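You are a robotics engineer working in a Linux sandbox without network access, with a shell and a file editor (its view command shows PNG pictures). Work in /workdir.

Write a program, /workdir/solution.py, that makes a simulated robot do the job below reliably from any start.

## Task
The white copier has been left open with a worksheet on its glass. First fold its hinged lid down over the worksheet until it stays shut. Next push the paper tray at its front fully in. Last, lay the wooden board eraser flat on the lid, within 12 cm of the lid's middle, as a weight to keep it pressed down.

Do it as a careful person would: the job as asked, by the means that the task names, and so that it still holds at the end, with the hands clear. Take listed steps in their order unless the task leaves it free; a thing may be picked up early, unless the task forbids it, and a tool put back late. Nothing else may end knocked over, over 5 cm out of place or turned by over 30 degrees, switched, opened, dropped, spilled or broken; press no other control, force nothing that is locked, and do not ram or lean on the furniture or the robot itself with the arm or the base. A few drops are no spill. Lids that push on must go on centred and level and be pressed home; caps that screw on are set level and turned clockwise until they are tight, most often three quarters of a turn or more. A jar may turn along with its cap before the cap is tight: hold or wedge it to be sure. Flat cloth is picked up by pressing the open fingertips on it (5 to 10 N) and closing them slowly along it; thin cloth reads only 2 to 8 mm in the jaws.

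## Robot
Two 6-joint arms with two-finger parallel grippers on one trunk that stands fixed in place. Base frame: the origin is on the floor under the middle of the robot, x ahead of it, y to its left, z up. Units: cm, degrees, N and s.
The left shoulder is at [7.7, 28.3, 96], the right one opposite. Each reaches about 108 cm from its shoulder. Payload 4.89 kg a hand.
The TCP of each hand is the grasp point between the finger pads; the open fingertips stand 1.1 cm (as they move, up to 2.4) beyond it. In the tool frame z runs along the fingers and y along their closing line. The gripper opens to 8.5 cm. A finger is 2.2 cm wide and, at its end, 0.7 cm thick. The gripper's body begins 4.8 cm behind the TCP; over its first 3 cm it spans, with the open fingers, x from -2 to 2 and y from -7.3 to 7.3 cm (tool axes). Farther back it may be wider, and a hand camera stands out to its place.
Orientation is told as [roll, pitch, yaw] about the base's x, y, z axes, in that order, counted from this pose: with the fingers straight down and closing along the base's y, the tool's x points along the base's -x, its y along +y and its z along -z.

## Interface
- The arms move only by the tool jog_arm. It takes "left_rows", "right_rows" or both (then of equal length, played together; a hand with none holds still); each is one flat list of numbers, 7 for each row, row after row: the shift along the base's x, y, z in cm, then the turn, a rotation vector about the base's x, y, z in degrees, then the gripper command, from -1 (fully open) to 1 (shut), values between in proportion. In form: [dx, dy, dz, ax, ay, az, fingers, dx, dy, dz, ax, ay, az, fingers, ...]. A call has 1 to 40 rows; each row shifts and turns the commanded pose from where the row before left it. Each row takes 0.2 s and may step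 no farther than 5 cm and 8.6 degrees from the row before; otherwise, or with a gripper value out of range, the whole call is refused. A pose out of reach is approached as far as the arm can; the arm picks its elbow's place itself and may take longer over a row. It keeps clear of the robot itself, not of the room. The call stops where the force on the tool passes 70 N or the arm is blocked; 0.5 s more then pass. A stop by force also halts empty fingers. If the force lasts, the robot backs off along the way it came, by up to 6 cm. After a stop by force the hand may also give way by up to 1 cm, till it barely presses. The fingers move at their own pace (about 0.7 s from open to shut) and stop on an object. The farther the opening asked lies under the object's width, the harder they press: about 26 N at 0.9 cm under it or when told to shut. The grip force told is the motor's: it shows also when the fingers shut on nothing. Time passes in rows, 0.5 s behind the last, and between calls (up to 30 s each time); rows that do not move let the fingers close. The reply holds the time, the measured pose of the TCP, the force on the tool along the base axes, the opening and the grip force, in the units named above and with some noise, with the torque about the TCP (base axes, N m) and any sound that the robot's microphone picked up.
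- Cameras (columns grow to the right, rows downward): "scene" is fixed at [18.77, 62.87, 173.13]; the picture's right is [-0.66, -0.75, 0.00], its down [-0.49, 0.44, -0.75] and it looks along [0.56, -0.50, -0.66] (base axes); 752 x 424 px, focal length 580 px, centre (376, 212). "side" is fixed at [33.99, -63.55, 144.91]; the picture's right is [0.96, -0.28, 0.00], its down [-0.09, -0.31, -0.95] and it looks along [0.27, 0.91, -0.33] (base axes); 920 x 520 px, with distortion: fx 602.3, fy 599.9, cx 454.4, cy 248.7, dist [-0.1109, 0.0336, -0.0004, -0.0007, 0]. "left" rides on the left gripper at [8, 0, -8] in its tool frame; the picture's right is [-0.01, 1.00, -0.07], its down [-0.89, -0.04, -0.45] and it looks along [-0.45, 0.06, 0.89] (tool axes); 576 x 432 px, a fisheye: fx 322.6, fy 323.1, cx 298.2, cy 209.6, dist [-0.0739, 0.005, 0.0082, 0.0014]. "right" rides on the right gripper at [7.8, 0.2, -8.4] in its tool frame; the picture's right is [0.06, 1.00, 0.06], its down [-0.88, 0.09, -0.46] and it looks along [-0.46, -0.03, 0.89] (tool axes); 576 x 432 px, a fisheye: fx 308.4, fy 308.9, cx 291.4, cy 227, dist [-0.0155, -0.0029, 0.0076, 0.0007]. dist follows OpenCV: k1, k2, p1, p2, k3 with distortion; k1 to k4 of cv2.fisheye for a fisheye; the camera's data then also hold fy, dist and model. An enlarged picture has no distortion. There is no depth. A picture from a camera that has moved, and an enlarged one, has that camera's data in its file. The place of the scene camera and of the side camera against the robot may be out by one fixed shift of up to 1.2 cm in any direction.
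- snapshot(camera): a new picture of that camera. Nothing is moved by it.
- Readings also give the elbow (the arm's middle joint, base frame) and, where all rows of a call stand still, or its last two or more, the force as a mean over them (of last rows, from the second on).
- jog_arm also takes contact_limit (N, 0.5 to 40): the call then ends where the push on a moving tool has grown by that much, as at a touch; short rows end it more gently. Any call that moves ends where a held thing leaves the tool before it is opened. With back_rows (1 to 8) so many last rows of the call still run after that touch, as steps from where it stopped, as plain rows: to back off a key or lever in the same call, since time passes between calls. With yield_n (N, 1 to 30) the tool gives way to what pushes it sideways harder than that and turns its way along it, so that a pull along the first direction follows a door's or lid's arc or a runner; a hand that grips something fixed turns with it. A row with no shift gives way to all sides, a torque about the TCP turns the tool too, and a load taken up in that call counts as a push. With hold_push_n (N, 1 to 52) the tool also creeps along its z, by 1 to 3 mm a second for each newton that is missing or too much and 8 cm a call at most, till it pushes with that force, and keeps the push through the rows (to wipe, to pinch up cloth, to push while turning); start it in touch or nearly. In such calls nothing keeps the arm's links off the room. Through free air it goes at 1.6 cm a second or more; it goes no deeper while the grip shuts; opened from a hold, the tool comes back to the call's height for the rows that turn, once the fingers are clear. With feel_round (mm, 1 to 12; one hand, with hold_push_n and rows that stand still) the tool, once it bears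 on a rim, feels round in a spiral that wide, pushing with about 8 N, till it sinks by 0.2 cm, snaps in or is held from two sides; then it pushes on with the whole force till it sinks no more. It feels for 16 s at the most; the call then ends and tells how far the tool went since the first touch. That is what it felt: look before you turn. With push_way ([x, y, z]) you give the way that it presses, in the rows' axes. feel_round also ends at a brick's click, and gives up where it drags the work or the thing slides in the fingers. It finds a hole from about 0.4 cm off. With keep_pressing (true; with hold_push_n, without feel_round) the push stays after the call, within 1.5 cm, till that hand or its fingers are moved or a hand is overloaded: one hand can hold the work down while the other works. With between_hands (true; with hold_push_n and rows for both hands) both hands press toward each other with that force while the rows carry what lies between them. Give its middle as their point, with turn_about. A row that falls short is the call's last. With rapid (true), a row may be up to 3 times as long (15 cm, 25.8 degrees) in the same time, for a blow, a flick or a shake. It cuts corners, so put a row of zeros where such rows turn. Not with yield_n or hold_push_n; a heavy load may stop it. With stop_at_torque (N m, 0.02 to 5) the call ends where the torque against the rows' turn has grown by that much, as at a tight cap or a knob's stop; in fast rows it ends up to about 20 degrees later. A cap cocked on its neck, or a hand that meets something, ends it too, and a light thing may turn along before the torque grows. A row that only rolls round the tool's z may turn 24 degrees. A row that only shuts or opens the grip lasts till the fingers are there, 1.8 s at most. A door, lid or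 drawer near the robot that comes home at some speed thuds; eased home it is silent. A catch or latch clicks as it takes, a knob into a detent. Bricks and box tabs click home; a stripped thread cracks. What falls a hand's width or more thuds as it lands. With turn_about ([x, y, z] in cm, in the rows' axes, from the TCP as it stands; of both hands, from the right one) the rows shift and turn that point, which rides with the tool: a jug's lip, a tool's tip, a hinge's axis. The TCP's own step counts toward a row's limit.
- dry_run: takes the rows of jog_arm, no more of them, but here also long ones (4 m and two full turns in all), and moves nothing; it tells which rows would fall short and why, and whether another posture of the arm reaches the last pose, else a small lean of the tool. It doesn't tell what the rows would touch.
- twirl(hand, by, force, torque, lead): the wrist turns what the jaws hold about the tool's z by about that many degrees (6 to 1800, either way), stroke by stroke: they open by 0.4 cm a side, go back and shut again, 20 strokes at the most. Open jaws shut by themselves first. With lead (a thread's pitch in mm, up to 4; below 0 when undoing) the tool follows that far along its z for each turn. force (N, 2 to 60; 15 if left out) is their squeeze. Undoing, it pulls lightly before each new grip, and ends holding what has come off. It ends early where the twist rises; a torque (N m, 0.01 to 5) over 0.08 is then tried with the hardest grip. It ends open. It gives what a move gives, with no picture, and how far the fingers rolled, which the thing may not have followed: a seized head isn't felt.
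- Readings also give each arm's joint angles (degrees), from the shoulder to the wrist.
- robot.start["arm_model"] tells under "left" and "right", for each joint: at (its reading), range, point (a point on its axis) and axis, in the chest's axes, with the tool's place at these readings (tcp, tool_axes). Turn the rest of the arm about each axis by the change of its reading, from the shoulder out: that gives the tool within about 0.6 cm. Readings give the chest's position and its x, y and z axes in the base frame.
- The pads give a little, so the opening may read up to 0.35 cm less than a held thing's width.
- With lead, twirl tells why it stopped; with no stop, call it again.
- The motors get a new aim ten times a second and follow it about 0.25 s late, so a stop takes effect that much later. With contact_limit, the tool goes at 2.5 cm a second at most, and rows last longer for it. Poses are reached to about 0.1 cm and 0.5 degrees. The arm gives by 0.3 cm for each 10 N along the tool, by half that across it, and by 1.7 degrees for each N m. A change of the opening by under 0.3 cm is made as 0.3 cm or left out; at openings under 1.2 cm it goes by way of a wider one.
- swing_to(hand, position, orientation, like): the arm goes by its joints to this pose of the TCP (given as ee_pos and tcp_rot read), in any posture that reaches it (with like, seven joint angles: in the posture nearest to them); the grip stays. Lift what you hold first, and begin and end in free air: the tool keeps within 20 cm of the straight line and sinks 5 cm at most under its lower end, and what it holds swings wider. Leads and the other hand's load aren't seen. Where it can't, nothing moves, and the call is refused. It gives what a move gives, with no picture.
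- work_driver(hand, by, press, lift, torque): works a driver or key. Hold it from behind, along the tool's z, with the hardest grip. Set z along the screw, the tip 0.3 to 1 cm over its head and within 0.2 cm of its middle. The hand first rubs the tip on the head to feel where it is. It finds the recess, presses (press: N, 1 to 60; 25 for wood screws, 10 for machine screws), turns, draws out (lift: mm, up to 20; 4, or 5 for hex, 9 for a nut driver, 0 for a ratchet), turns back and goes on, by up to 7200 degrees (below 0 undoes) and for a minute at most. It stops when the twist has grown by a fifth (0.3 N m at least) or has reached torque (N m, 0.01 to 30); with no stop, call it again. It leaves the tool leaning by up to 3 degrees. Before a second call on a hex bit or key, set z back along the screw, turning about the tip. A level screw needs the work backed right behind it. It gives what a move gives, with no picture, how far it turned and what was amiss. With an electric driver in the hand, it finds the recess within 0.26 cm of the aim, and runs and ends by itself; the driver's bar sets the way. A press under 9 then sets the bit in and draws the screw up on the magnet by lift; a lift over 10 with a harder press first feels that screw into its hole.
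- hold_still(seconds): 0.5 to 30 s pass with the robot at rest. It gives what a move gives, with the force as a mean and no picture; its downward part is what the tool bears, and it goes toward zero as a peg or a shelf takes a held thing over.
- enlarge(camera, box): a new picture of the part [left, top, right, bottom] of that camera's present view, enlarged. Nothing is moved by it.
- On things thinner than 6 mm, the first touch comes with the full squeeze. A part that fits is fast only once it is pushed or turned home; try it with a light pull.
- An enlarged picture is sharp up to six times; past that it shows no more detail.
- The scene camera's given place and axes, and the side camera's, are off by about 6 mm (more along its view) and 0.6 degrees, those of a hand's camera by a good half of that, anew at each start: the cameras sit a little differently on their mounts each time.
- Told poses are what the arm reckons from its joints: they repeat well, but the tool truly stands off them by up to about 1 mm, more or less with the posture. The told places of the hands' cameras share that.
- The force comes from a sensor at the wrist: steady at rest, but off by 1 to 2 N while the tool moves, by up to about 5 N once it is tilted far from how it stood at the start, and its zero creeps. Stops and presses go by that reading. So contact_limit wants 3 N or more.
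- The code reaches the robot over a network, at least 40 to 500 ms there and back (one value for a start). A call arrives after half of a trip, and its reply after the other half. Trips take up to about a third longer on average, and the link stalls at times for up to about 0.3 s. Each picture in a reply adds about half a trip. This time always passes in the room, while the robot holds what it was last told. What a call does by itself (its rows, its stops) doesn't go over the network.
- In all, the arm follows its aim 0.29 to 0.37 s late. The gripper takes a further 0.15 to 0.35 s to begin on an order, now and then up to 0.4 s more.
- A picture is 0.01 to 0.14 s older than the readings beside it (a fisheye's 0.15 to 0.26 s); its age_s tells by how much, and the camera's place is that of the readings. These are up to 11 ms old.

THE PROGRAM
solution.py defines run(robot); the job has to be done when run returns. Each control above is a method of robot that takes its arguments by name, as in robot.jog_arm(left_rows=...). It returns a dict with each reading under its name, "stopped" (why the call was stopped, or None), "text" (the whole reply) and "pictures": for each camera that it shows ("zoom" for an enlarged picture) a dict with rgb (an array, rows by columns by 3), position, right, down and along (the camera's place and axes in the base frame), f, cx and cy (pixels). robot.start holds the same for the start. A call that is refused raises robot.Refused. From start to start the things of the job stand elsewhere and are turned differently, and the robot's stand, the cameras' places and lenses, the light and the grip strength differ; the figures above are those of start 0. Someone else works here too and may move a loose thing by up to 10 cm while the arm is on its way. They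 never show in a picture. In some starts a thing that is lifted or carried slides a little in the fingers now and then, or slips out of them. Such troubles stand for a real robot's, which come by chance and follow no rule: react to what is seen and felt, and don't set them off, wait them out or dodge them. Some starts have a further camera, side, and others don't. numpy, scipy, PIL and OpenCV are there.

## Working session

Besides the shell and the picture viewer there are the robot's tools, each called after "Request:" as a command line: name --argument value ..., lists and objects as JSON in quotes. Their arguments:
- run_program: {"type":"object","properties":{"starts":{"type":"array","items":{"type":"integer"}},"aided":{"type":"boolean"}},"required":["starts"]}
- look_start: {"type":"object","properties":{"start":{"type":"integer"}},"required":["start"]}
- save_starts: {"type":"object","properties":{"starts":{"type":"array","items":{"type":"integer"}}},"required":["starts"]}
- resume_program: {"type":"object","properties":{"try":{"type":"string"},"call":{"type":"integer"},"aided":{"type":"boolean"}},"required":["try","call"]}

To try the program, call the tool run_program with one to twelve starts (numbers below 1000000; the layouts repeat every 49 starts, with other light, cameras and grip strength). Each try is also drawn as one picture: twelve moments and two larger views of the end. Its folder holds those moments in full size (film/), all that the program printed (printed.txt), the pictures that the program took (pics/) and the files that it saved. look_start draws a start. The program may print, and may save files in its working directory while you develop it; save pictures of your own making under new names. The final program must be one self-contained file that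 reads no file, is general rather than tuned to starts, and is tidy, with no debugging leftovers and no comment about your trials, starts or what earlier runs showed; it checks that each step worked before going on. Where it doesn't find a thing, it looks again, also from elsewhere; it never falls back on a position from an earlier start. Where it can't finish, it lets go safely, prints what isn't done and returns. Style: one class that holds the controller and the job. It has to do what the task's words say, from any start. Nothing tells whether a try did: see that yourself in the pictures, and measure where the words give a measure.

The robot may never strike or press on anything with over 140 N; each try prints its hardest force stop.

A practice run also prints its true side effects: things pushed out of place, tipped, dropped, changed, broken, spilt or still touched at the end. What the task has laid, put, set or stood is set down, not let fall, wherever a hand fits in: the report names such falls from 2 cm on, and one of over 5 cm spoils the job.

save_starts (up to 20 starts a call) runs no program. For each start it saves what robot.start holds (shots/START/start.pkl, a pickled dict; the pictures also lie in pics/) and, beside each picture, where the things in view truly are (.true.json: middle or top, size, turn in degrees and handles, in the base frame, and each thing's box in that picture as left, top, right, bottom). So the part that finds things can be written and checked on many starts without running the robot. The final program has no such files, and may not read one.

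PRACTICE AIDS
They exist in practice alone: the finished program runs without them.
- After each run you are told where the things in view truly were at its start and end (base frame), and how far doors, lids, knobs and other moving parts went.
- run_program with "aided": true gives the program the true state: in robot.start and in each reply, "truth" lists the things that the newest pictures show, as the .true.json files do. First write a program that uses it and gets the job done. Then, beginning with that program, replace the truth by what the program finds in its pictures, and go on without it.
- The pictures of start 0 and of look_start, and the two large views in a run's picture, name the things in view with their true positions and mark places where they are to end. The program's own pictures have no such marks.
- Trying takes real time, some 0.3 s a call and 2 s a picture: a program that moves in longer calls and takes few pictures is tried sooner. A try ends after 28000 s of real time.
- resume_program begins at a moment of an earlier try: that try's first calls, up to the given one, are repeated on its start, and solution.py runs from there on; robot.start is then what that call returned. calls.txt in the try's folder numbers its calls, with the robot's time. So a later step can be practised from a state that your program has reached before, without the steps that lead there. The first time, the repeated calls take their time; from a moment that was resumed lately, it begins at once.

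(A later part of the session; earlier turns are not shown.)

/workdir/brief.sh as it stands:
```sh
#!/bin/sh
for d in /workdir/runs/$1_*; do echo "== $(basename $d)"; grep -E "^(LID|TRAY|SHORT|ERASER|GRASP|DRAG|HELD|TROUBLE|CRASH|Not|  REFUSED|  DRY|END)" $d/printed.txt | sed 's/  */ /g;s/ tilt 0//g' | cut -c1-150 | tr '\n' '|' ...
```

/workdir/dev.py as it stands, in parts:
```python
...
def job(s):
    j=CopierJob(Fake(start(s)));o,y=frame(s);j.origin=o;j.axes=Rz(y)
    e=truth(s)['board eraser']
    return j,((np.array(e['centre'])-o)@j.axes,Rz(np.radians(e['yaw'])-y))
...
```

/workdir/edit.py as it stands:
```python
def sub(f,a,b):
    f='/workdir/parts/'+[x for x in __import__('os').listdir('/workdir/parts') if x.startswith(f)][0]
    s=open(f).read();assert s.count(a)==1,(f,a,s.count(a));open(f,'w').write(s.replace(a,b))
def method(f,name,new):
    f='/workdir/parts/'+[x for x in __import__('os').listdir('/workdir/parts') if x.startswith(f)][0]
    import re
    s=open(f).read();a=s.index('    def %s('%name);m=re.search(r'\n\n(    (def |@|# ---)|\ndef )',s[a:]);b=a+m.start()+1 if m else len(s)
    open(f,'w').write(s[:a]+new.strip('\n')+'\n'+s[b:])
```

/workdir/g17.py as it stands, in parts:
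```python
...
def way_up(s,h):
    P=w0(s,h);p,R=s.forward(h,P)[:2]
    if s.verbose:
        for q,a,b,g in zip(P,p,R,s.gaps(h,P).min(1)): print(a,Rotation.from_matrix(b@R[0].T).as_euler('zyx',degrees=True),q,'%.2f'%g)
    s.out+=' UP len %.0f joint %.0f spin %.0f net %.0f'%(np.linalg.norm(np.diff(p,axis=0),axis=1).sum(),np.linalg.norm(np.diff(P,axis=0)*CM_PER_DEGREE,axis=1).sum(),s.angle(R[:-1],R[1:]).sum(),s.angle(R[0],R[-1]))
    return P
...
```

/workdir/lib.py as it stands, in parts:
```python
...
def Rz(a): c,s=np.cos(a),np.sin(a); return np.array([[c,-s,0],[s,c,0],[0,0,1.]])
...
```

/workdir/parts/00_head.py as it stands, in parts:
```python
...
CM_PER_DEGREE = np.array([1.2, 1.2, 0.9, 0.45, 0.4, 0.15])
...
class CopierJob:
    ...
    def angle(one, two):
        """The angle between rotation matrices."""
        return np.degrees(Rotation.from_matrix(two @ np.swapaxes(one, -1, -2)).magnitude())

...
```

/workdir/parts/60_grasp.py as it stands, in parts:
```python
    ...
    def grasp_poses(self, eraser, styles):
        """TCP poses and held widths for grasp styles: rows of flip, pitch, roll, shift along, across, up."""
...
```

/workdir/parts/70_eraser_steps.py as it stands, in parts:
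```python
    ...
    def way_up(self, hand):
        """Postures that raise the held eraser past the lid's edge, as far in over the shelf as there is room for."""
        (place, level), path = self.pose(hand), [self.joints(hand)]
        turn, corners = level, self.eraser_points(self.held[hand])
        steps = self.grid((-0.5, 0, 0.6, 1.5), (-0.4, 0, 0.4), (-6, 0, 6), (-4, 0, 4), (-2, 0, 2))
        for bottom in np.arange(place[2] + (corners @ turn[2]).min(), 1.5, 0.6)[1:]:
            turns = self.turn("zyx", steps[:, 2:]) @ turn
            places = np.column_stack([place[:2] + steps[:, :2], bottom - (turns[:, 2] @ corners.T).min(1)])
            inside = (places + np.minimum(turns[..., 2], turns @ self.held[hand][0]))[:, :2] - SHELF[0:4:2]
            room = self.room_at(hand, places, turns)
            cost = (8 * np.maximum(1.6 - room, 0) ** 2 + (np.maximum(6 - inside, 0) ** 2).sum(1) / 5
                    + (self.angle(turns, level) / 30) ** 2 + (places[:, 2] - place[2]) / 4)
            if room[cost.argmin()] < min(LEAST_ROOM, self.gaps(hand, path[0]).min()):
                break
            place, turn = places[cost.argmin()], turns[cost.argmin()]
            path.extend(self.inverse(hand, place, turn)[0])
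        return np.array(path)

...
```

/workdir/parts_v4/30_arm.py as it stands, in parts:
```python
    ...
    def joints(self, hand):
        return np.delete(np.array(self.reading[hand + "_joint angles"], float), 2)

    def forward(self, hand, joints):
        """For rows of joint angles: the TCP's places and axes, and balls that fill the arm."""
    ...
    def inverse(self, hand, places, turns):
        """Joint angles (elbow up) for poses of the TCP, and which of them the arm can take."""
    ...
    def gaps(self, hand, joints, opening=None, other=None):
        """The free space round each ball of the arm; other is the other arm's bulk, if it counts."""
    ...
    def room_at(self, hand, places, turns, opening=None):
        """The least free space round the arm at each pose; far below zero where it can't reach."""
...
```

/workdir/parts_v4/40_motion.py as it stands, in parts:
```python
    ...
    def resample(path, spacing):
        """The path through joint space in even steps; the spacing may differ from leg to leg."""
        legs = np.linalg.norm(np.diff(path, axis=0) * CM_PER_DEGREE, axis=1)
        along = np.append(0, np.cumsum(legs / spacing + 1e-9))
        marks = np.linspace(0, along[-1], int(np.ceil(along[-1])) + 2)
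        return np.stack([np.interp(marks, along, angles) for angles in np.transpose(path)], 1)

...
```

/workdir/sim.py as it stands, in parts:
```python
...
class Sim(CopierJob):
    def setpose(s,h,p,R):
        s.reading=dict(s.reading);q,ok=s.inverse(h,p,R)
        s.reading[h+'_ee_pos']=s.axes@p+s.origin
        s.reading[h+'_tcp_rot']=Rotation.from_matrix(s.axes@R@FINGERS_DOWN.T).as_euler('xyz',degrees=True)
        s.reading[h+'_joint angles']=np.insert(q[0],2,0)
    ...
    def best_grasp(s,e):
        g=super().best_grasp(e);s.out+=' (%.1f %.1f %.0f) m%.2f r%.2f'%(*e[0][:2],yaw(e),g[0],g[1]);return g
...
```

```bash
cd /workdir && cp v/sim.txt v/sim_base.txt && python - <<'EOF'
from edit import *
sub('70','''            room = self.room_at(hand, places, turns)
            cost = (8 * np.maximum(1.6 - room, 0) ** 2 + (np.maximum(6 - inside, 0) ** 2).sum(1) / 5
                    + (self.angle(turns, level) / 30) ** 2 + (places[:, 2] - place[2]) / 4)
''','''            room, joints = self.room_at(hand, places, turns), self.inverse(hand, places, turns)[0]
            cost = (8 * np.maximum(1.6 - room, 0) ** 2 + (np.maximum(6 - inside, 0) ** 2).sum(1) / 5
                    + (self.angle(turns, level) / 30) ** 2 + (places[:, 2] - place[2]) / 4
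                    + (((joints - path[-1]) * CM_PER_DEGREE) ** 2).sum(1) / WJ + self.angle(turns, turn) / WA)
''')
sub('70','''            path.extend(self.inverse(hand, place, turn)[0])
''','''            path.append(joints[cost.argmin()])
''')
EOF
cat > g18.py <<'EOF'
import dev
from dev import *
import re
from multiprocessing import Pool
from sim import Sim
np.set_printoptions(precision=2,suppress=True,linewidth=200)
W=[(1e9,1e9),(60,60),(30,30),(15,30),(30,15)]
def one(l):
    s=int(l.split('/')[0]);x,y,a=map(float,re.findall(r'\((\S+) (\S+) (\S+)\) m',l)[-1])
    j,_=job(s);j.lid_angle=0;E=(np.array([x,y,-10.5]),Rz(np.radians(a)));m,r,h,st,op=j.best_grasp(E)
    (p,),(R,),(sp,)=j.grasp_poses(E,st[None]);j.opening[h]=sp;j.held[h]=((E[0]-p)@R*(1,0,1),R.T@E[1])
    Sim.setpose(j,h,p,R);out=[]
    for dev.WJ,dev.WA in W:
        path=j.way_up(h);P,T=j.forward(h,path)[:2];mid=P+T@j.held[h][0]
        ins=(np.minimum(P+1.2*T[...,2],mid)[:,:2]-(-27,-33.7)).min(1);g=j.gaps(h,j.resample(path[1:],.3))
        tilt=np.degrees(np.arccos(np.clip((T@j.held[h][1])[:,2,2],-1,1)))
        out.append([len(path),np.minimum(ins[3:],5).mean(),ins[3:].min(),g.min(),tilt.max(),np.linalg.norm(np.diff(path,axis=0)*CM_PER_DEGREE,axis=1).sum(),j.angle(T[:-1],T[1:]).sum()])
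    return out
with Pool(2) as p: R=np.array(p.map(one,[l for l in open('v/sim_base.txt') if l.strip()]))
print('n, mean inside, min inside, gap, tilt, joint, spin')
for k,w in enumerate(W): print(w,'mean',R[:,k].mean(0),'min',R[:,k].min(0),'max',R[:,k].max(0))
EOF
OMP_NUM_THREADS=1 timeout 570 python g18.py
```

```text
n, mean inside, min inside, gap, tilt, joint, spin
(1000000000.0, 1000000000.0) mean [23.01  4.24  3.39  1.39  8.49 45.09 47.18] min [23.    1.92  0.68  1.05  0.   20.26  6.  ] max [24.    5.    6.03  1.79 26.83 99.91 83.25]
(60, 60) mean [23.01  4.17  3.31  1.38  6.75 23.7  20.98] min [23.    2.21  0.78  1.05  0.   14.81  0.  ] max [24.    5.    5.96  1.56 18.86 38.85 56.65]
(30, 30) mean [23.01  4.11  3.27  1.38  5.93 21.59 13.8 ] min [23.    2.22  1.05  0.77  0.   13.59  0.  ] max [24.    5.    5.96  1.55 15.65 37.02 38.18]
(15, 30) mean [23.01  4.05  3.19  1.37  5.26 20.03 12.27] min [23.    1.88  0.6   1.05  0.   13.59  0.  ] max [24.    5.    5.96  1.59 15.92 30.65 38.51]
(30, 15) mean [23.01  4.04  3.24  1.37  5.08 20.74  9.58] min [23.    2.06  1.05  1.05  0.   13.59  0.  ] max [24.    5.    5.96  1.57 15.96 33.2  29.12]
```

```bash
cd /workdir && grep -n "WJ\|WA\b" parts/*.py; python - <<'EOF'
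from edit import *
s=open('/workdir/parts/70_eraser_steps.py').read()
if 'WJ' in s:
    sub('70','''+ (((joints - path[-1]) * CM_PER_DEGREE) ** 2).sum(1) / WJ + self.angle(turns, turn) / WA)''','''+ ((((joints - path[-1]) * CM_PER_DEGREE) ** 2).sum(1) + self.angle(turns, turn)) / 40)''')
EOF
sed -n '/def way_up/,/return np.array(path)/p' parts/70_eraser_steps.py; ./build.sh
```

```text
parts/70_eraser_steps.py:92:                    + (((joints - path[-1]) * CM_PER_DEGREE) ** 2).sum(1) / WJ + self.angle(turns, turn) / WA)
    def way_up(self, hand):
        """Postures that raise the held eraser past the lid's edge, as far in over the shelf as there is room for."""
        (place, level), path = self.pose(hand), [self.joints(hand)]
        turn, corners = level, self.eraser_points(self.held[hand])
        steps = self.grid((-0.5, 0, 0.6, 1.5), (-0.4, 0, 0.4), (-6, 0, 6), (-4, 0, 4), (-2, 0, 2))
        for bottom in np.arange(place[2] + (corners @ turn[2]).min(), 1.5, 0.6)[1:]:
            turns = self.turn("zyx", steps[:, 2:]) @ turn
            places = np.column_stack([place[:2] + steps[:, :2], bottom - (turns[:, 2] @ corners.T).min(1)])
            inside = (places + np.minimum(turns[..., 2], turns @ self.held[hand][0]))[:, :2] - SHELF[0:4:2]
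            room, joints = self.room_at(hand, places, turns), self.inverse(hand, places, turns)[0]
            cost = (8 * np.maximum(1.6 - room, 0) ** 2 + (np.maximum(6 - inside, 0) ** 2).sum(1) / 5
                    + (self.angle(turns, level) / 30) ** 2 + (places[:, 2] - place[2]) / 4
                    + ((((joints - path[-1]) * CM_PER_DEGREE) ** 2).sum(1) + self.angle(turns, turn)) / 40)
            if room[cost.argmin()] < min(LEAST_ROOM, self.gaps(hand, path[0]).min()):
                break
            place, turn = places[cost.argmin()], turns[cost.argmin()]
            path.append(joints[cost.argmin()])
```

Request:
run_program --starts '[152,156,157,167,170,171,177,179,155,160,165,147]'

```text
start 152: the program ran to its end; ended at 220 s after 88 calls; force stops 0; side effects: none; picture: runs/039_start152/film.png
truly, at the start (base frame, cm): copier lid middle [92.7, -18.6, 103.2], turned to 55.7 degrees (shut 0.0, open 80.0); copier paper tray middle [72.5, -15.7, 80.6], slid to 9.51 (shut 0.0, open 22.0); board eraser middle [91.6, -43.6, 81.3], turned 2.0 degrees
truly, at the end (base frame, cm): copier lid middle [87.2, -19.0, 90.9], turned to -0.0 degrees (shut 0.0, open 80.0); copier paper tray middle [82.0, -15.1, 80.6], slid to 0.0 (shut 0.0, open 22.0); board eraser middle [87.1, -19.2, 93.5], turned 21.0 degrees
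truly, parts that move: copier lid turns from 0 (shut) to 80 (open) degrees: 55.7 at the start, -0 to 55.7 on the way, -0 at the end; copier paper tray slides from 0 (shut) to 220 (open) mm: 95.1 at the start, -0 to 95.1 on the way, 0 at the end; copier power key slides from 0 (shut) to 3 (open) mm: -0 at the start, -0 to -0 on the way, -0 at the end; copier copy key slides from 0 (shut) to 3 (open) mm: -0 at the start, -0 to -0 on the way, -0 at the end

start 156: the program ran to its end; ended at 299 s after 110 calls; force stops 0; side effects: none; picture: runs/039_start156/film.png
truly, at the start (base frame, cm): copier lid middle [92.2, 5.7, 102.0], turned to 47.8 degrees (shut 0.0, open 80.0); copier paper tray middle [71.4, 7.7, 80.8], slid to 11.47 (shut 0.0, open 22.0); board eraser middle [94.4, -21.8, 81.5], turned 7.0 degrees
truly, at the end (base frame, cm): copier lid middle [88.2, 5.2, 91.1], turned to -0.0 degrees (shut 0.0, open 80.0); copier paper tray middle [82.9, 8.9, 80.8], slid to 0.0 (shut 0.0, open 22.0); board eraser middle [88.1, 5.4, 93.7], turned -9.0 degrees
truly, parts that move: copier lid turns from 0 (shut) to 80 (open) degrees: 47.8 at the start, -0 to 47.8 on the way, -0 at the end; copier paper tray slides from 0 (shut) to 220 (open) mm: 114.7 at the start, -0 to 114.7 on the way, 0 at the end; copier power key slides from 0 (shut) to 3 (open) mm: -0 at the start, -0 to -0 on the way, -0 at the end; copier copy key slides from 0 (shut) to 3 (open) mm: -0 at the start, -0 to -0 on the way, -0 at the end

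start 157: the program ran to its end; ended at 216 s after 82 calls; force stops 0; side effects: none; picture: runs/039_start157/film.png
truly, at the start (base frame, cm): copier lid middle [97.2, -26.9, 103.8], turned to 55.7 degrees (shut 0.0, open 80.0); copier paper tray middle [78.1, -21.3, 81.2], slid to 8.97 (shut 0.0, open 22.0); board eraser middle [92.4, -52.0, 81.9], turned 173.0 degrees
truly, at the end (base frame, cm): copier lid middle [91.7, -26.5, 91.5], turned to -0.0 degrees (shut 0.0, open 80.0); copier paper tray middle [87.0, -21.9, 81.2], slid to 0.0 (shut 0.0, open 22.0); board eraser middle [91.7, -26.2, 94.1], turned -165.0 degrees
truly, parts that move: copier lid turns from 0 (shut) to 80 (open) degrees: 55.7 at the start, -0 to 55.7 on the way, -0 at the end; copier paper tray slides from 0 (shut) to 220 (open) mm: 89.7 at the start, -0 to 89.7 on the way, 0 at the end; copier power key slides from 0 (shut) to 3 (open) mm: -0 at the start, -0 to -0 on the way, -0 at the end; copier copy key slides from 0 (shut) to 3 (open) mm: -0 at the start, -0 to -0 on the way, -0 at the end

start 167: the program ran to its end; ended at 204 s after 92 calls; force stops 0; side effects: none; picture: runs/039_start167/film.png
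truly, at the start (base frame, cm): copier lid middle [95.4, -16.5, 102.4], turned to 53.9 degrees (shut 0.0, open 80.0); copier paper tray middle [76.9, -12.4, 80.1], slid to 8.38 (shut 0.0, open 22.0); board eraser middle [87.9, -40.1, 80.8], turned 167.0 degrees
truly, at the end (base frame, cm): copier lid middle [90.2, -16.5, 90.4], turned to -0.0 degrees (shut 0.0, open 80.0); copier paper tray middle [85.2, -12.3, 80.1], slid to 0.0 (shut 0.0, open 22.0); board eraser middle [90.1, -16.3, 93.0], turned 167.0 degrees
truly, parts that move: copier lid turns from 0 (shut) to 80 (open) degrees: 53.9 at the start, -0 to 53.9 on the way, -0 at the end; copier paper tray slides from 0 (shut) to 220 (open) mm: 83.8 at the start, -0 to 83.8 on the way, 0 at the end; copier power key slides from 0 (shut) to 3 (open) mm: -0 at the start, -0 to -0 on the way, -0 at the end; copier copy key slides from 0 (shut) to 3 (open) mm: -0 at the start, -0 to -0 on the way, -0 at the end

start 170: the program ran to its end; ended at 223 s after 88 calls; force stops 0; side effects: none; picture: runs/039_start170/film.png
truly, at the start (base frame, cm): copier lid middle [92.8, -20.6, 103.2], turned to 51.9 degrees (shut 0.0, open 80.0); copier paper tray middle [73.9, -16.9, 81.2], slid to 9.05 (shut 0.0, open 22.0); board eraser middle [87.3, -47.3, 81.9], turned 7.0 degrees
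truly, at the end (base frame, cm): copier lid middle [88.0, -20.7, 91.5], turned to -0.0 degrees (shut 0.0, open 80.0); copier paper tray middle [83.0, -16.7, 81.2], slid to 0.0 (shut 0.0, open 22.0); board eraser middle [87.8, -20.6, 94.1], turned 8.0 degrees
truly, parts that move: copier lid turns from 0 (shut) to 80 (open) degrees: 51.9 at the start, -0 to 51.9 on the way, -0 at the end; copier paper tray slides from 0 (shut) to 220 (open) mm: 90.5 at the start, -0 to 90.5 on the way, 0 at the end; copier power key slides from 0 (shut) to 3 (open) mm: -0 at the start, -0 to -0 on the way, -0 at the end; copier copy key slides from 0 (shut) to 3 (open) mm: -0 at the start, -0 to -0 on the way, -0 at the end

start 171: the program ran to its end; ended at 250 s after 95 calls; force stops 0; side effects: none; picture: runs/039_start171/film.png
truly, at the start (base frame, cm): copier lid middle [92.9, -1.1, 102.9], turned to 47.8 degrees (shut 0.0, open 80.0); copier paper tray middle [73.1, 2.9, 81.7], slid to 10.78 (shut 0.0, open 22.0); board eraser middle [85.5, -25.5, 82.4], turned 44.0 degrees
truly, at the end (base frame, cm): copier lid middle [88.9, -1.1, 92.0], turned to -0.0 degrees (shut 0.0, open 80.0); copier paper tray middle [83.9, 3.0, 81.7], slid to 0.0 (shut 0.0, open 22.0); board eraser middle [88.7, -1.0, 94.6], turned 34.0 degrees
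truly, parts that move: copier lid turns from 0 (shut) to 80 (open) degrees: 47.8 at the start, -0 to 47.8 on the way, -0 at the end; copier paper tray slides from 0 (shut) to 220 (open) mm: 107.8 at the start, -0 to 107.8 on the way, 0 at the end; copier power key slides from 0 (shut) to 3 (open) mm: -0 at the start, -0 to -0 on the way, -0 at the end; copier copy key slides from 0 (shut) to 3 (open) mm: -0 at the start, -0 to -0 on the way, -0 at the end

start 177: the program ran to its end; ended at 210 s after 81 calls; force stops 0; side effects: none; picture: runs/039_start177/film.png
truly, at the start (base frame, cm): copier lid middle [92.6, -16.1, 102.9], turned to 48.3 degrees (shut 0.0, open 80.0); copier paper tray middle [73.3, -13.2, 81.6], slid to 10.0 (shut 0.0, open 22.0); board eraser middle [88.5, -39.1, 82.3], turned 13.0 degrees
truly, at the end (base frame, cm): copier lid middle [88.5, -16.4, 91.9], turned to -0.0 degrees (shut 0.0, open 80.0); copier paper tray middle [83.2, -12.5, 81.6], slid to 0.0 (shut 0.0, open 22.0); board eraser middle [88.4, -16.1, 94.5], turned 18.0 degrees
truly, parts that move: copier lid turns from 0 (shut) to 80 (open) degrees: 48.3 at the start, -0 to 48.3 on the way, -0 at the end; copier paper tray slides from 0 (shut) to 220 (open) mm: 100 at the start, -0 to 100 on the way, 0 at the end; copier power key slides from 0 (shut) to 3 (open) mm: -0 at the start, -0 to -0 on the way, -0 at the end; copier copy key slides from 0 (shut) to 3 (open) mm: -0 at the start, -0 to -0 on the way, -0 at the end

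start 179: the program ran to its end; ended at 260 s after 99 calls; force stops 0; side effects: none; picture: runs/039_start179/film.png
truly, at the start (base frame, cm): copier lid middle [105.2, -25.6, 103.5], turned to 55.2 degrees (shut 0.0, open 80.0); copier paper tray middle [85.7, -19.8, 81.0], slid to 9.5 (shut 0.0, open 22.0); board eraser middle [98.7, -49.2, 81.7], turned 2.0 degrees
truly, at the end (base frame, cm): copier lid middle [99.8, -25.2, 91.3], turned to -0.0 degrees (shut 0.0, open 80.0); copier paper tray middle [95.2, -20.6, 81.0], slid to 0.0 (shut 0.0, open 22.0); board eraser middle [99.9, -24.8, 93.9], turned 4.0 degrees
truly, parts that move: copier lid turns from 0 (shut) to 80 (open) degrees: 55.2 at the start, -0 to 55.2 on the way, -0 at the end; copier paper tray slides from 0 (shut) to 220 (open) mm: 95 at the start, -0 to 95 on the way, 0 at the end; copier power key slides from 0 (shut) to 3 (open) mm: -0 at the start, -0 to -0 on the way, -0 at the end; copier copy key slides from 0 (shut) to 3 (open) mm: -0 at the start, -0 to -0 on the way, -0 at the end

start 155: the program ran to its end; ended at 145 s after 61 calls; force stops 0; side effects: none; picture: runs/039_start155/film.png
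truly, at the start (base frame, cm): copier lid middle [98.7, -11.7, 102.9], turned to 50.0 degrees (shut 0.0, open 80.0); copier paper tray middle [79.0, -8.9, 81.3], slid to 10.0 (shut 0.0, open 22.0); board eraser middle [92.6, -36.8, 82.0], turned -89.0 degrees
truly, at the end (base frame, cm): copier lid middle [94.3, -12.0, 91.6], turned to -0.0 degrees (shut 0.0, open 80.0); copier paper tray middle [89.0, -8.1, 81.3], slid to 0.0 (shut 0.0, open 22.0); board eraser middle [88.5, -15.2, 94.2], turned -58.0 degrees
truly, parts that move: copier lid turns from 0 (shut) to 80 (open) degrees: 50 at the start, -0 to 50 on the way, -0 at the end; copier paper tray slides from 0 (shut) to 220 (open) mm: 100 at the start, -0 to 100 on the way, 0 at the end; copier power key slides from 0 (shut) to 3 (open) mm: -0 at the start, -0 to -0 on the way, -0 at the end; copier copy key slides from 0 (shut) to 3 (open) mm: -0 at the start, -0 to -0 on the way, -0 at the end

start 160: the program ran to its end; ended at 170 s after 64 calls; force stops 0; side effects: none; picture: runs/039_start160/film.png
truly, at the start (base frame, cm): copier lid middle [92.4, -11.1, 103.6], turned to 53.7 degrees (shut 0.0, open 80.0); copier paper tray middle [72.5, -9.1, 81.3], slid to 9.49 (shut 0.0, open 22.0); board eraser middle [86.6, -37.6, 82.0], turned 84.0 degrees
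truly, at the end (base frame, cm): copier lid middle [87.3, -11.7, 91.6], turned to -0.0 degrees (shut 0.0, open 80.0); copier paper tray middle [81.9, -8.0, 81.3], slid to 0.0 (shut 0.0, open 22.0); board eraser middle [87.2, -11.2, 94.2], turned 116.0 degrees
truly, parts that move: copier lid turns from 0 (shut) to 80 (open) degrees: 53.7 at the start, -0 to 53.7 on the way, -0 at the end; copier paper tray slides from 0 (shut) to 220 (open) mm: 94.9 at the start, -0 to 94.9 on the way, 0 at the end; copier power key slides from 0 (shut) to 3 (open) mm: -0 at the start, -0 to -0 on the way, -0 at the end; copier copy key slides from 0 (shut) to 3 (open) mm: -0 at the start, -0 to -0 on the way, -0 at the end

start 165: the program ran to its end; ended at 209 s after 80 calls; force stops 0; side effects: none; picture: runs/039_start165/film.png
truly, at the start (base frame, cm): copier lid middle [88.9, 23.0, 104.1], turned to 56.3 degrees (shut 0.0, open 80.0); copier paper tray middle [71.1, 13.6, 81.5], slid to 9.11 (shut 0.0, open 22.0); board eraser middle [96.1, -6.0, 82.2], turned 56.0 degrees
truly, at the end (base frame, cm): copier lid middle [84.6, 19.4, 91.8], turned to -0.0 degrees (shut 0.0, open 80.0); copier paper tray middle [78.1, 19.4, 81.5], slid to 0.0 (shut 0.0, open 22.0); board eraser middle [81.4, 17.0, 94.4], turned 53.0 degrees
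truly, parts that move: copier lid turns from 0 (shut) to 80 (open) degrees: 56.3 at the start, -0 to 56.3 on the way, -0 at the end; copier paper tray slides from 0 (shut) to 220 (open) mm: 91.1 at the start, -0 to 91.1 on the way, 0 at the end; copier power key slides from 0 (shut) to 3 (open) mm: -0 at the start, -0 to -0 on the way, -0 at the end; copier copy key slides from 0 (shut) to 3 (open) mm: -0 at the start, -0 to -0 on the way, -0 at the end

start 147: the program ran to its end; ended at 179 s after 72 calls; force stops 0; side effects: none; picture: runs/039_start147/film.png
truly, at the start (base frame, cm): copier lid middle [78.2, 34.4, 102.5], turned to 50.0 degrees (shut 0.0, open 80.0); copier paper tray middle [61.9, 24.2, 80.9], slid to 9.38 (shut 0.0, open 22.0); board eraser middle [89.5, 10.6, 81.6], turned -92.0 degrees
truly, at the end (base frame, cm): copier lid middle [75.0, 31.3, 91.2], turned to -0.0 degrees (shut 0.0, open 80.0); copier paper tray middle [68.5, 30.8, 80.9], slid to 0.0 (shut 0.0, open 22.0); board eraser middle [74.9, 31.4, 93.8], turned -93.0 degrees
truly, parts that move: copier lid turns from 0 (shut) to 80 (open) degrees: 50 at the start, -0 to 50 on the way, -0 at the end; copier paper tray slides from 0 (shut) to 220 (open) mm: 93.8 at the start, -0 to 93.8 on the way, 0 at the end; copier power key slides from 0 (shut) to 3 (open) mm: -0 at the start, -0 to -0 on the way, -0 at the end; copier copy key slides from 0 (shut) to 3 (open) mm: -0 at the start, -0 to -0 on the way, -0 at the end
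```

```bash
cd /workdir && python odd.py 039
```

```text
147 d0 p1 s2 short -0.06 -0.42 cop 0.94 0.89 grasp 1.45/2.28 F 1 L4 T2 S4 L1 W1
152 d2 p1 s1 short -0.03 -0.41 cop 0.92 0.88 grasp -0.84/-0.17 -0.83/-0.18 0.66/1.45 F 3 L18 T5 S3 D15 P3 L4 W1
155 d0 p1 s1 short -0.04 -0.13 cop 0.92 0.89 grasp 0.85/1.00 F 2 L17 T7 S4 P2 L2 W0
156 d3 p2 s3 short -0.25 -0.09 cop 0.91 0.85 grasp -2.27/-0.70 -2.60/-0.73 -1.21/0.16 1.20/1.80 0.42/0.99 F 2 L17 T16 S4 D14 L4 P6 W0 
      TRAY 77.3 r 26 [-38.07 -0.05 -10.38] F [-1.6 -1.1 -1.1] op 0.0 gap -1.40 7 heard: thud stopped in row 12 (right hand): the force on the tool changed by as 
      LAY 220.7 l 25 [-21.85 -28.84 -2.74] F [-0.7 -3.2 -0.1] op 2.21 gap 1.57 12 stopped in row 17 (left hand): the held thing left the tool; the comma
157 d2 p1 s1 short 0.10 -0.24 cop 0.90 0.87 grasp -0.71/-0.08 -0.85/-0.17 0.53/1.00 F 1 L21 T3 S1 D16 P2 L3 W0
160 d0 p1 s1 short -0.08 -0.19 cop 0.91 0.85 grasp 1.06/1.15 F 1 L18 T3 S1 P1 L1 W1
165 d1 p2 s1 short 0.11 -0.11 cop 0.90 0.89 grasp 1.10/1.46 -0.31/0.22 0.94/1.03 F 1 L9 T3 S1 P1 D15 L1 W0
167 d3 p1 s2 short -0.13 -0.22 cop 0.89 0.85 grasp -1.65/-0.40 -0.39/0.22 -0.16/0.32 0.45/1.05 F 1 L18 T4 S2 D17 P3 L4 W1 
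      ERASER None 
170 d2 p1 s1 short -0.04 -0.04 cop 0.92 0.86 grasp -0.21/0.26 -0.43/0.18 0.60/1.24 F 1 L18 T2 S1 D15 P2 L2 W0
171 d2 p1 s2 short -0.27 -0.03 cop 0.89 0.86 grasp -1.65/-0.41 0.29/1.82 0.47/2.10 F 2 L17 T6 S6 D16 L4 W1
177 d2 p1 s1 short -0.29 -0.43 cop 0.91 0.86 grasp -2.26/-0.98 -1.51/-0.50 0.59/1.36 F 2 L18 T4 S2 D17 P2 L3 W1 
      TRAY 66.5 r 26 [-37.73 0.02 -10.37] F [-2.8 2.6 -2. ] op 0.0 gap -1.40 7 heard: thud stopped in row 14 (right hand): the force on the tool changed by as m
179 d3 p1 s1 short -0.10 -0.21 cop 0.89 0.87 grasp -1.86/-0.77 -2.02/-0.47 -0.27/0.72 0.03/1.32 F 2 L19 T8 S1 D15 P4 L2 W1
```

```bash
cd /workdir && for s in 156 177 152 179; do echo == $s; awk '/^STROKE/{n++} n==2' runs/039_start$s/printed.txt | sed '/^TRAY/q' | grep -v view | cut -c1-170; done; sed -n '/^PICK/,$p' runs/039_start156/printed.txt | grep -v "view\|plan" | cut -c1-150 | head -60
```

```text
== 156
STROKE right [[180.0, 25.0, -180.0], [180.0, 70.0, -180.0]]
  plan 25 0.2s room 6.03
  51.0 l 17 [-65.07  13.22  31.  ] F [-0.5 -0.3 -0.2] op 0.0 gap 6.99 
  54.0 r 4 [-64.57 -18.48  39.29] F [-0.1  0.  -0.3] op 0.0 gap 6.99 
  plan 26 0.2s room 3.50
  60.0 r 22 [-52.44   0.04  -8.89] F [-0.6 -0.4 -0.6] op 0.0 gap 3.54 
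  67.1 r 28 [-44.95  -0.01  -9.54] F [-15.7  -1.2  -1.1] op 0.0 gap -1.44 35
  74.0 r 27 [-39.    -0.02 -10.37] F [-14.8  -3.2  -1.5] op 0.0 gap -1.54 35
  77.3 r 26 [-38.07  -0.05 -10.38] F [-1.6 -1.1 -1.1] op 0.0 gap -1.40 7 heard: thud stopped in row 12 (right hand): the force on the tool changed by as mu
  79.5 r 7 [-38.07  -0.05 -10.38] F [-1.7 -1.8 -1.2] op 0.0 gap -1.45 15 stopped in row 7 (right hand): the force on the tool changed by as muc
SHORT -0.09
  81.1 r 3 [-40.    -0.04 -10.39] F [ 0.1 -1.4 -1.2] op 0.0 gap -1.54 
  86.5 r 22 [-47.28  -0.    -9.21] F [ 0.3 -1.1 -0.8] op 0.0 gap -0.45 
COPIER share 0.87 [102.19  10.78  91.97] 6.34  0.5s
TRAY 0.0 None
== 177
STROKE right [[180.0, 25.0, -180.0], [-180.0, 70.0, 180.0]]
  plan 14 0.1s room 1.87
  44.4 r 10 [-45.96   0.78  -3.88] F [-0.2  2.1 -0.2] op 0.0 gap 3.26 
  48.3 r 7 [-51.01  -0.03  -8.84] F [ 0.1  1.7 -0.2] op 0.0 gap 3.50 15
  55.6 r 31 [-44.41   0.06  -9.6 ] F [-2.3  1.9 -1.2] op 0.0 gap -1.40 35
  62.9 r 31 [-39.     0.   -10.31] F [-3.3  1.   0.4] op 0.0 gap -1.37 35
  66.5 r 26 [-37.73   0.02 -10.37] F [-2.8  2.6 -2. ] op 0.0 gap -1.40 7 heard: thud stopped in row 14 (right hand): the force on the tool changed by as mu
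SHORT -0.43
  67.9 r 3 [-39.7    0.01 -10.36] F [-0.6  2.7 -2.1] op 0.0 gap -1.42 
  73.4 r 23 [-46.39  -0.05  -9.23] F [ 0.   2.1 -0.8] op 0.0 gap -0.49 
COPIER share 0.86 [102.3  -11.09  92.77] 3.99  0.5s
TRAY 0.0 None
== 152
STROKE right [[-180.0, 25.0, 180.0], [180.0, 70.0, -180.0]]
  plan 14 0.1s room 1.82
  45.2 r 10 [-44.88   0.64  -3.38] F [-0.6  0.7 -1.2] op 0.0 gap 3.73 
  48.9 r 7 [-49.4    0.18  -8.07] F [-0.7  0.4 -1. ] op 0.0 gap 2.39 15
  50.1 r 1 [-50.4   -0.03  -8.78] F [-0.5  0.4 -0.8] op 0.0 gap 3.49 
  57.5 r 32 [-44.16   0.04  -9.55] F [-2.8  0.3 -1.6] op 0.0 gap -1.45 35
  65.0 r 32 [-38.98  -0.   -10.38] F [-4.8  0.4 -2.3] op 0.0 gap -1.44 35
  68.4 r 26 [-37.75   0.   -10.36] F [-3.9  1.3 -2.7] op 0.0 gap -1.37 7 stopped in row 14 (right hand): the force on the tool changed by as mu
SHORT -0.41
  69.9 r 3 [-39.75   0.   -10.37] F [-2.1  1.2 -2.7] op 0.0 gap -1.39 
  75.5 r 24 [-46.01   0.    -9.23] F [-1.2  0.3 -1.7] op 0.0 gap -0.51 
COPIER share 0.89 [101.06 -13.75  91.84] 3.98  0.5s
TRAY 0.0 None
== 179
STROKE right [[180.0, 70.0, -180.0], [180.0, 70.0, -180.0]]
  plan 19 0.1s room 2.32
  51.5 r 11 [-47.79   0.88  -4.58] F [-2.3 -0.3  1.4] op 0.0 gap 3.62 
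  54.5 r 4 [-49.94   0.45  -8.34] F [-2.1 -0.4  1. ] op 0.0 gap 2.86 15
  56.1 r 2 [-51.31  -0.05 -10.51] F [-2.   0.   1.1] op 0.0 gap 3.51 
  62.5 r 24 [-39.06   0.04 -10.53] F [-7.9  0.1  1.1] op 0.0 gap -1.63 35
  65.9 r 26 [-37.94   0.05 -10.51] F [-3.3 -0.4  0.8] op 0.0 gap -1.54 7 stopped in row 13 (right hand): the force on the tool changed by as mu
SHORT -0.21
  67.4 r 3 [-39.89  -0.   -10.5 ] F [-1.9 -0.1  0.6] op 0.0 gap -1.58 
  69.9 r 8 [-46.32  -0.03 -10.5 ] F [-1.7 -0.   0.6] op 0.0 gap -0.51 
COPIER share 0.88 [114.33 -22.17  92.2 ] -4.42  0.4s
TRAY 0.0 None
PICK
SURVEY left [-16.  -23.5  -8.8]
  172.2 r 16 [-24.22 -26.01   5.63] F [-1.5 -0.  -0.9] op 0.0 gap 3.26 15
  180.2 r 33 [-74.34 -21.57  43.41] F [ 0.   0.4 -0.3] op 0.0 gap 6.99 
  185.8 l 21 [-23.2  -15.87  12.72] F [-1.  -0.6  0.9] op 0.0 gap 6.99 
  194.8 l 30 [-28.9  -23.72  11.51] F [-0.4 -2.2 -0.3] op 0.0 gap 6.99 
COPIER share 0.86 [102.05  11.03  91.96] 6.32  0.5s
  198.5 l 4 [-28.81 -23.86  11.47] F [-0.7 -2.  -0.5] op 6.48 gap 6.99 
  201.6 l 8 [-24.11 -31.39  -0.91] F [-0.2 -2.7  0.5] op 6.48 gap 3.29 
  204.6 l 4 [-23.46 -30.38  -4.45] F [-0.9 -2.7  0.2] op 6.48 gap 1.81 15
ERASER [-21.32 -30.76 -10.49] 1 tilt 0 
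  206.6 l 1 [-23.87 -30.31  -4.49] F [ 0.  -3.2 -0.3] op 6.48 gap 1.78 7
  210.0 l 12 [-23.94 -30.68  -9.  ] F [-0.1 -2.6  0.3] op 6.48 gap 1.75 7
  213.0 l 9 [-23.94 -30.66  -8.95] F [-0.7 -2.5 -0.2] op 4.61 gap 1.81 
  214.8 l 4 [-23.94 -30.66  -8.95] F [-0.9 -2.4  0.4] op 4.61 gap 1.46 
LAY
HELD [-1.2  -0.    2.79] [-1.36 -0.06  2.76] [-21.22 -30.79 -10.38] 1 tilt 0 
  220.7 l 25 [-21.85 -28.84  -2.74] F [-0.7 -3.2 -0.1] op 2.21 gap 1.57 12 stopped in row 17 (left hand): the held thing left the tool; the comma
SURVEY left [-16.  -23.5  -8.8]
  223.2 l 2 [-21.74 -29.17  -0.55] F [-0.6 -3.5  0.2] op 0.0 gap 3.26 15
  231.0 l 32 [-23.25 -19.74  13.65] F [-0.2 -0.9  0.2] op 0.0 gap 6.99 
COPIER share 0.85 [102.06  11.03  91.96] 6.31  0.5s
ERASER [-19.97 -28.75 -10.49] -15 tilt 0 
GRASP merit 0.42 room 0.99 left [180.  46. -19.   0.   0.   0.] 7.0 0.3s
PICK
  235.7 l 4 [-23.25 -19.74  13.66] F [-0.1 -1.1  0.6] op 7.04 gap 6.99 
  244.9 l 38 [-21.85 -30.54  -2.15] F [-0.6 -4.5 -0.1] op 7.04 gap 2.97 
  247.2 l 2 [-21.87 -30.28  -4.35] F [-1.1 -4.3  0.4] op 7.04 gap 2.45 15
ERASER [-20.19 -28.86 -10.49] -15 tilt 0 
  249.2 l 1 [-22.15 -30.42  -4.37] F [-1.1 -3.5 -0.3] op 7.04 gap 2.52 7
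  252.6 l 12 [-21.68 -28.99  -8.58] F [-1.2 -3.5 -0.1] op 7.04 gap 1.16 7
  256.6 l 9 [-21.73 -29.02  -8.35] F [-0.5 -5.   3.3] op 5.09 gap 1.13 
  258.4 l 4 [-21.74 -29.    -8.35] F [-1.3 -4.8  3.1] op 5.09 gap 1.21 
LAY
HELD [ 0.57 -0.    2.58] [ 0.52 -0.07  2.71] [-20.03 -28.76 -10.5 ] -14 tilt 0 
  266.3 l 19 [-20.43 -27.83   4.66] F [-1.  -4.2 -1. ] op 5.04 gap 2.52 12
  278.3 l 27 [-16.14  -4.27   7.42] F [-0.8 -3.4 -0.4] op 5.04 gap 3.55 12
HELD [ 0.52 -0.07  2.71] [ 0.55 -0.12  2.85] [-14.36  -4.07   5.13] -14 tilt 0 
  280.3 l 2 [-16.12  -4.16   6.45] F [-1.  -4.1 -0.9] op 5.04 gap 2.55 8
  285.5 l 25 [-16.12  -4.13   3.96] F [-0.6 -3.9  1.2] op 5.04 gap -0.07 7 stopped in row 21 (left hand): the force on the tool changed by as muc
  288.9 l 9 [-16.13  -4.14   3.93] F [-1.2 -3.4 -0.4] op 7.04 gap 0.69 
  291.7 l 6 [-16.52  -5.51   8.22] F [-0.6 -3.6 -0.7] op 7.04 gap 4.98 15
ERASER [-14.74  -4.06   1.67] -15 tilt 0 
WITHDRAW
  298.4 l 22 [-65.47  11.33  42.28] F [ 0.4 -0.1 -0.1] op 7.04 gap 6.99 
END t 298.4
                                                                                                                                                      
```

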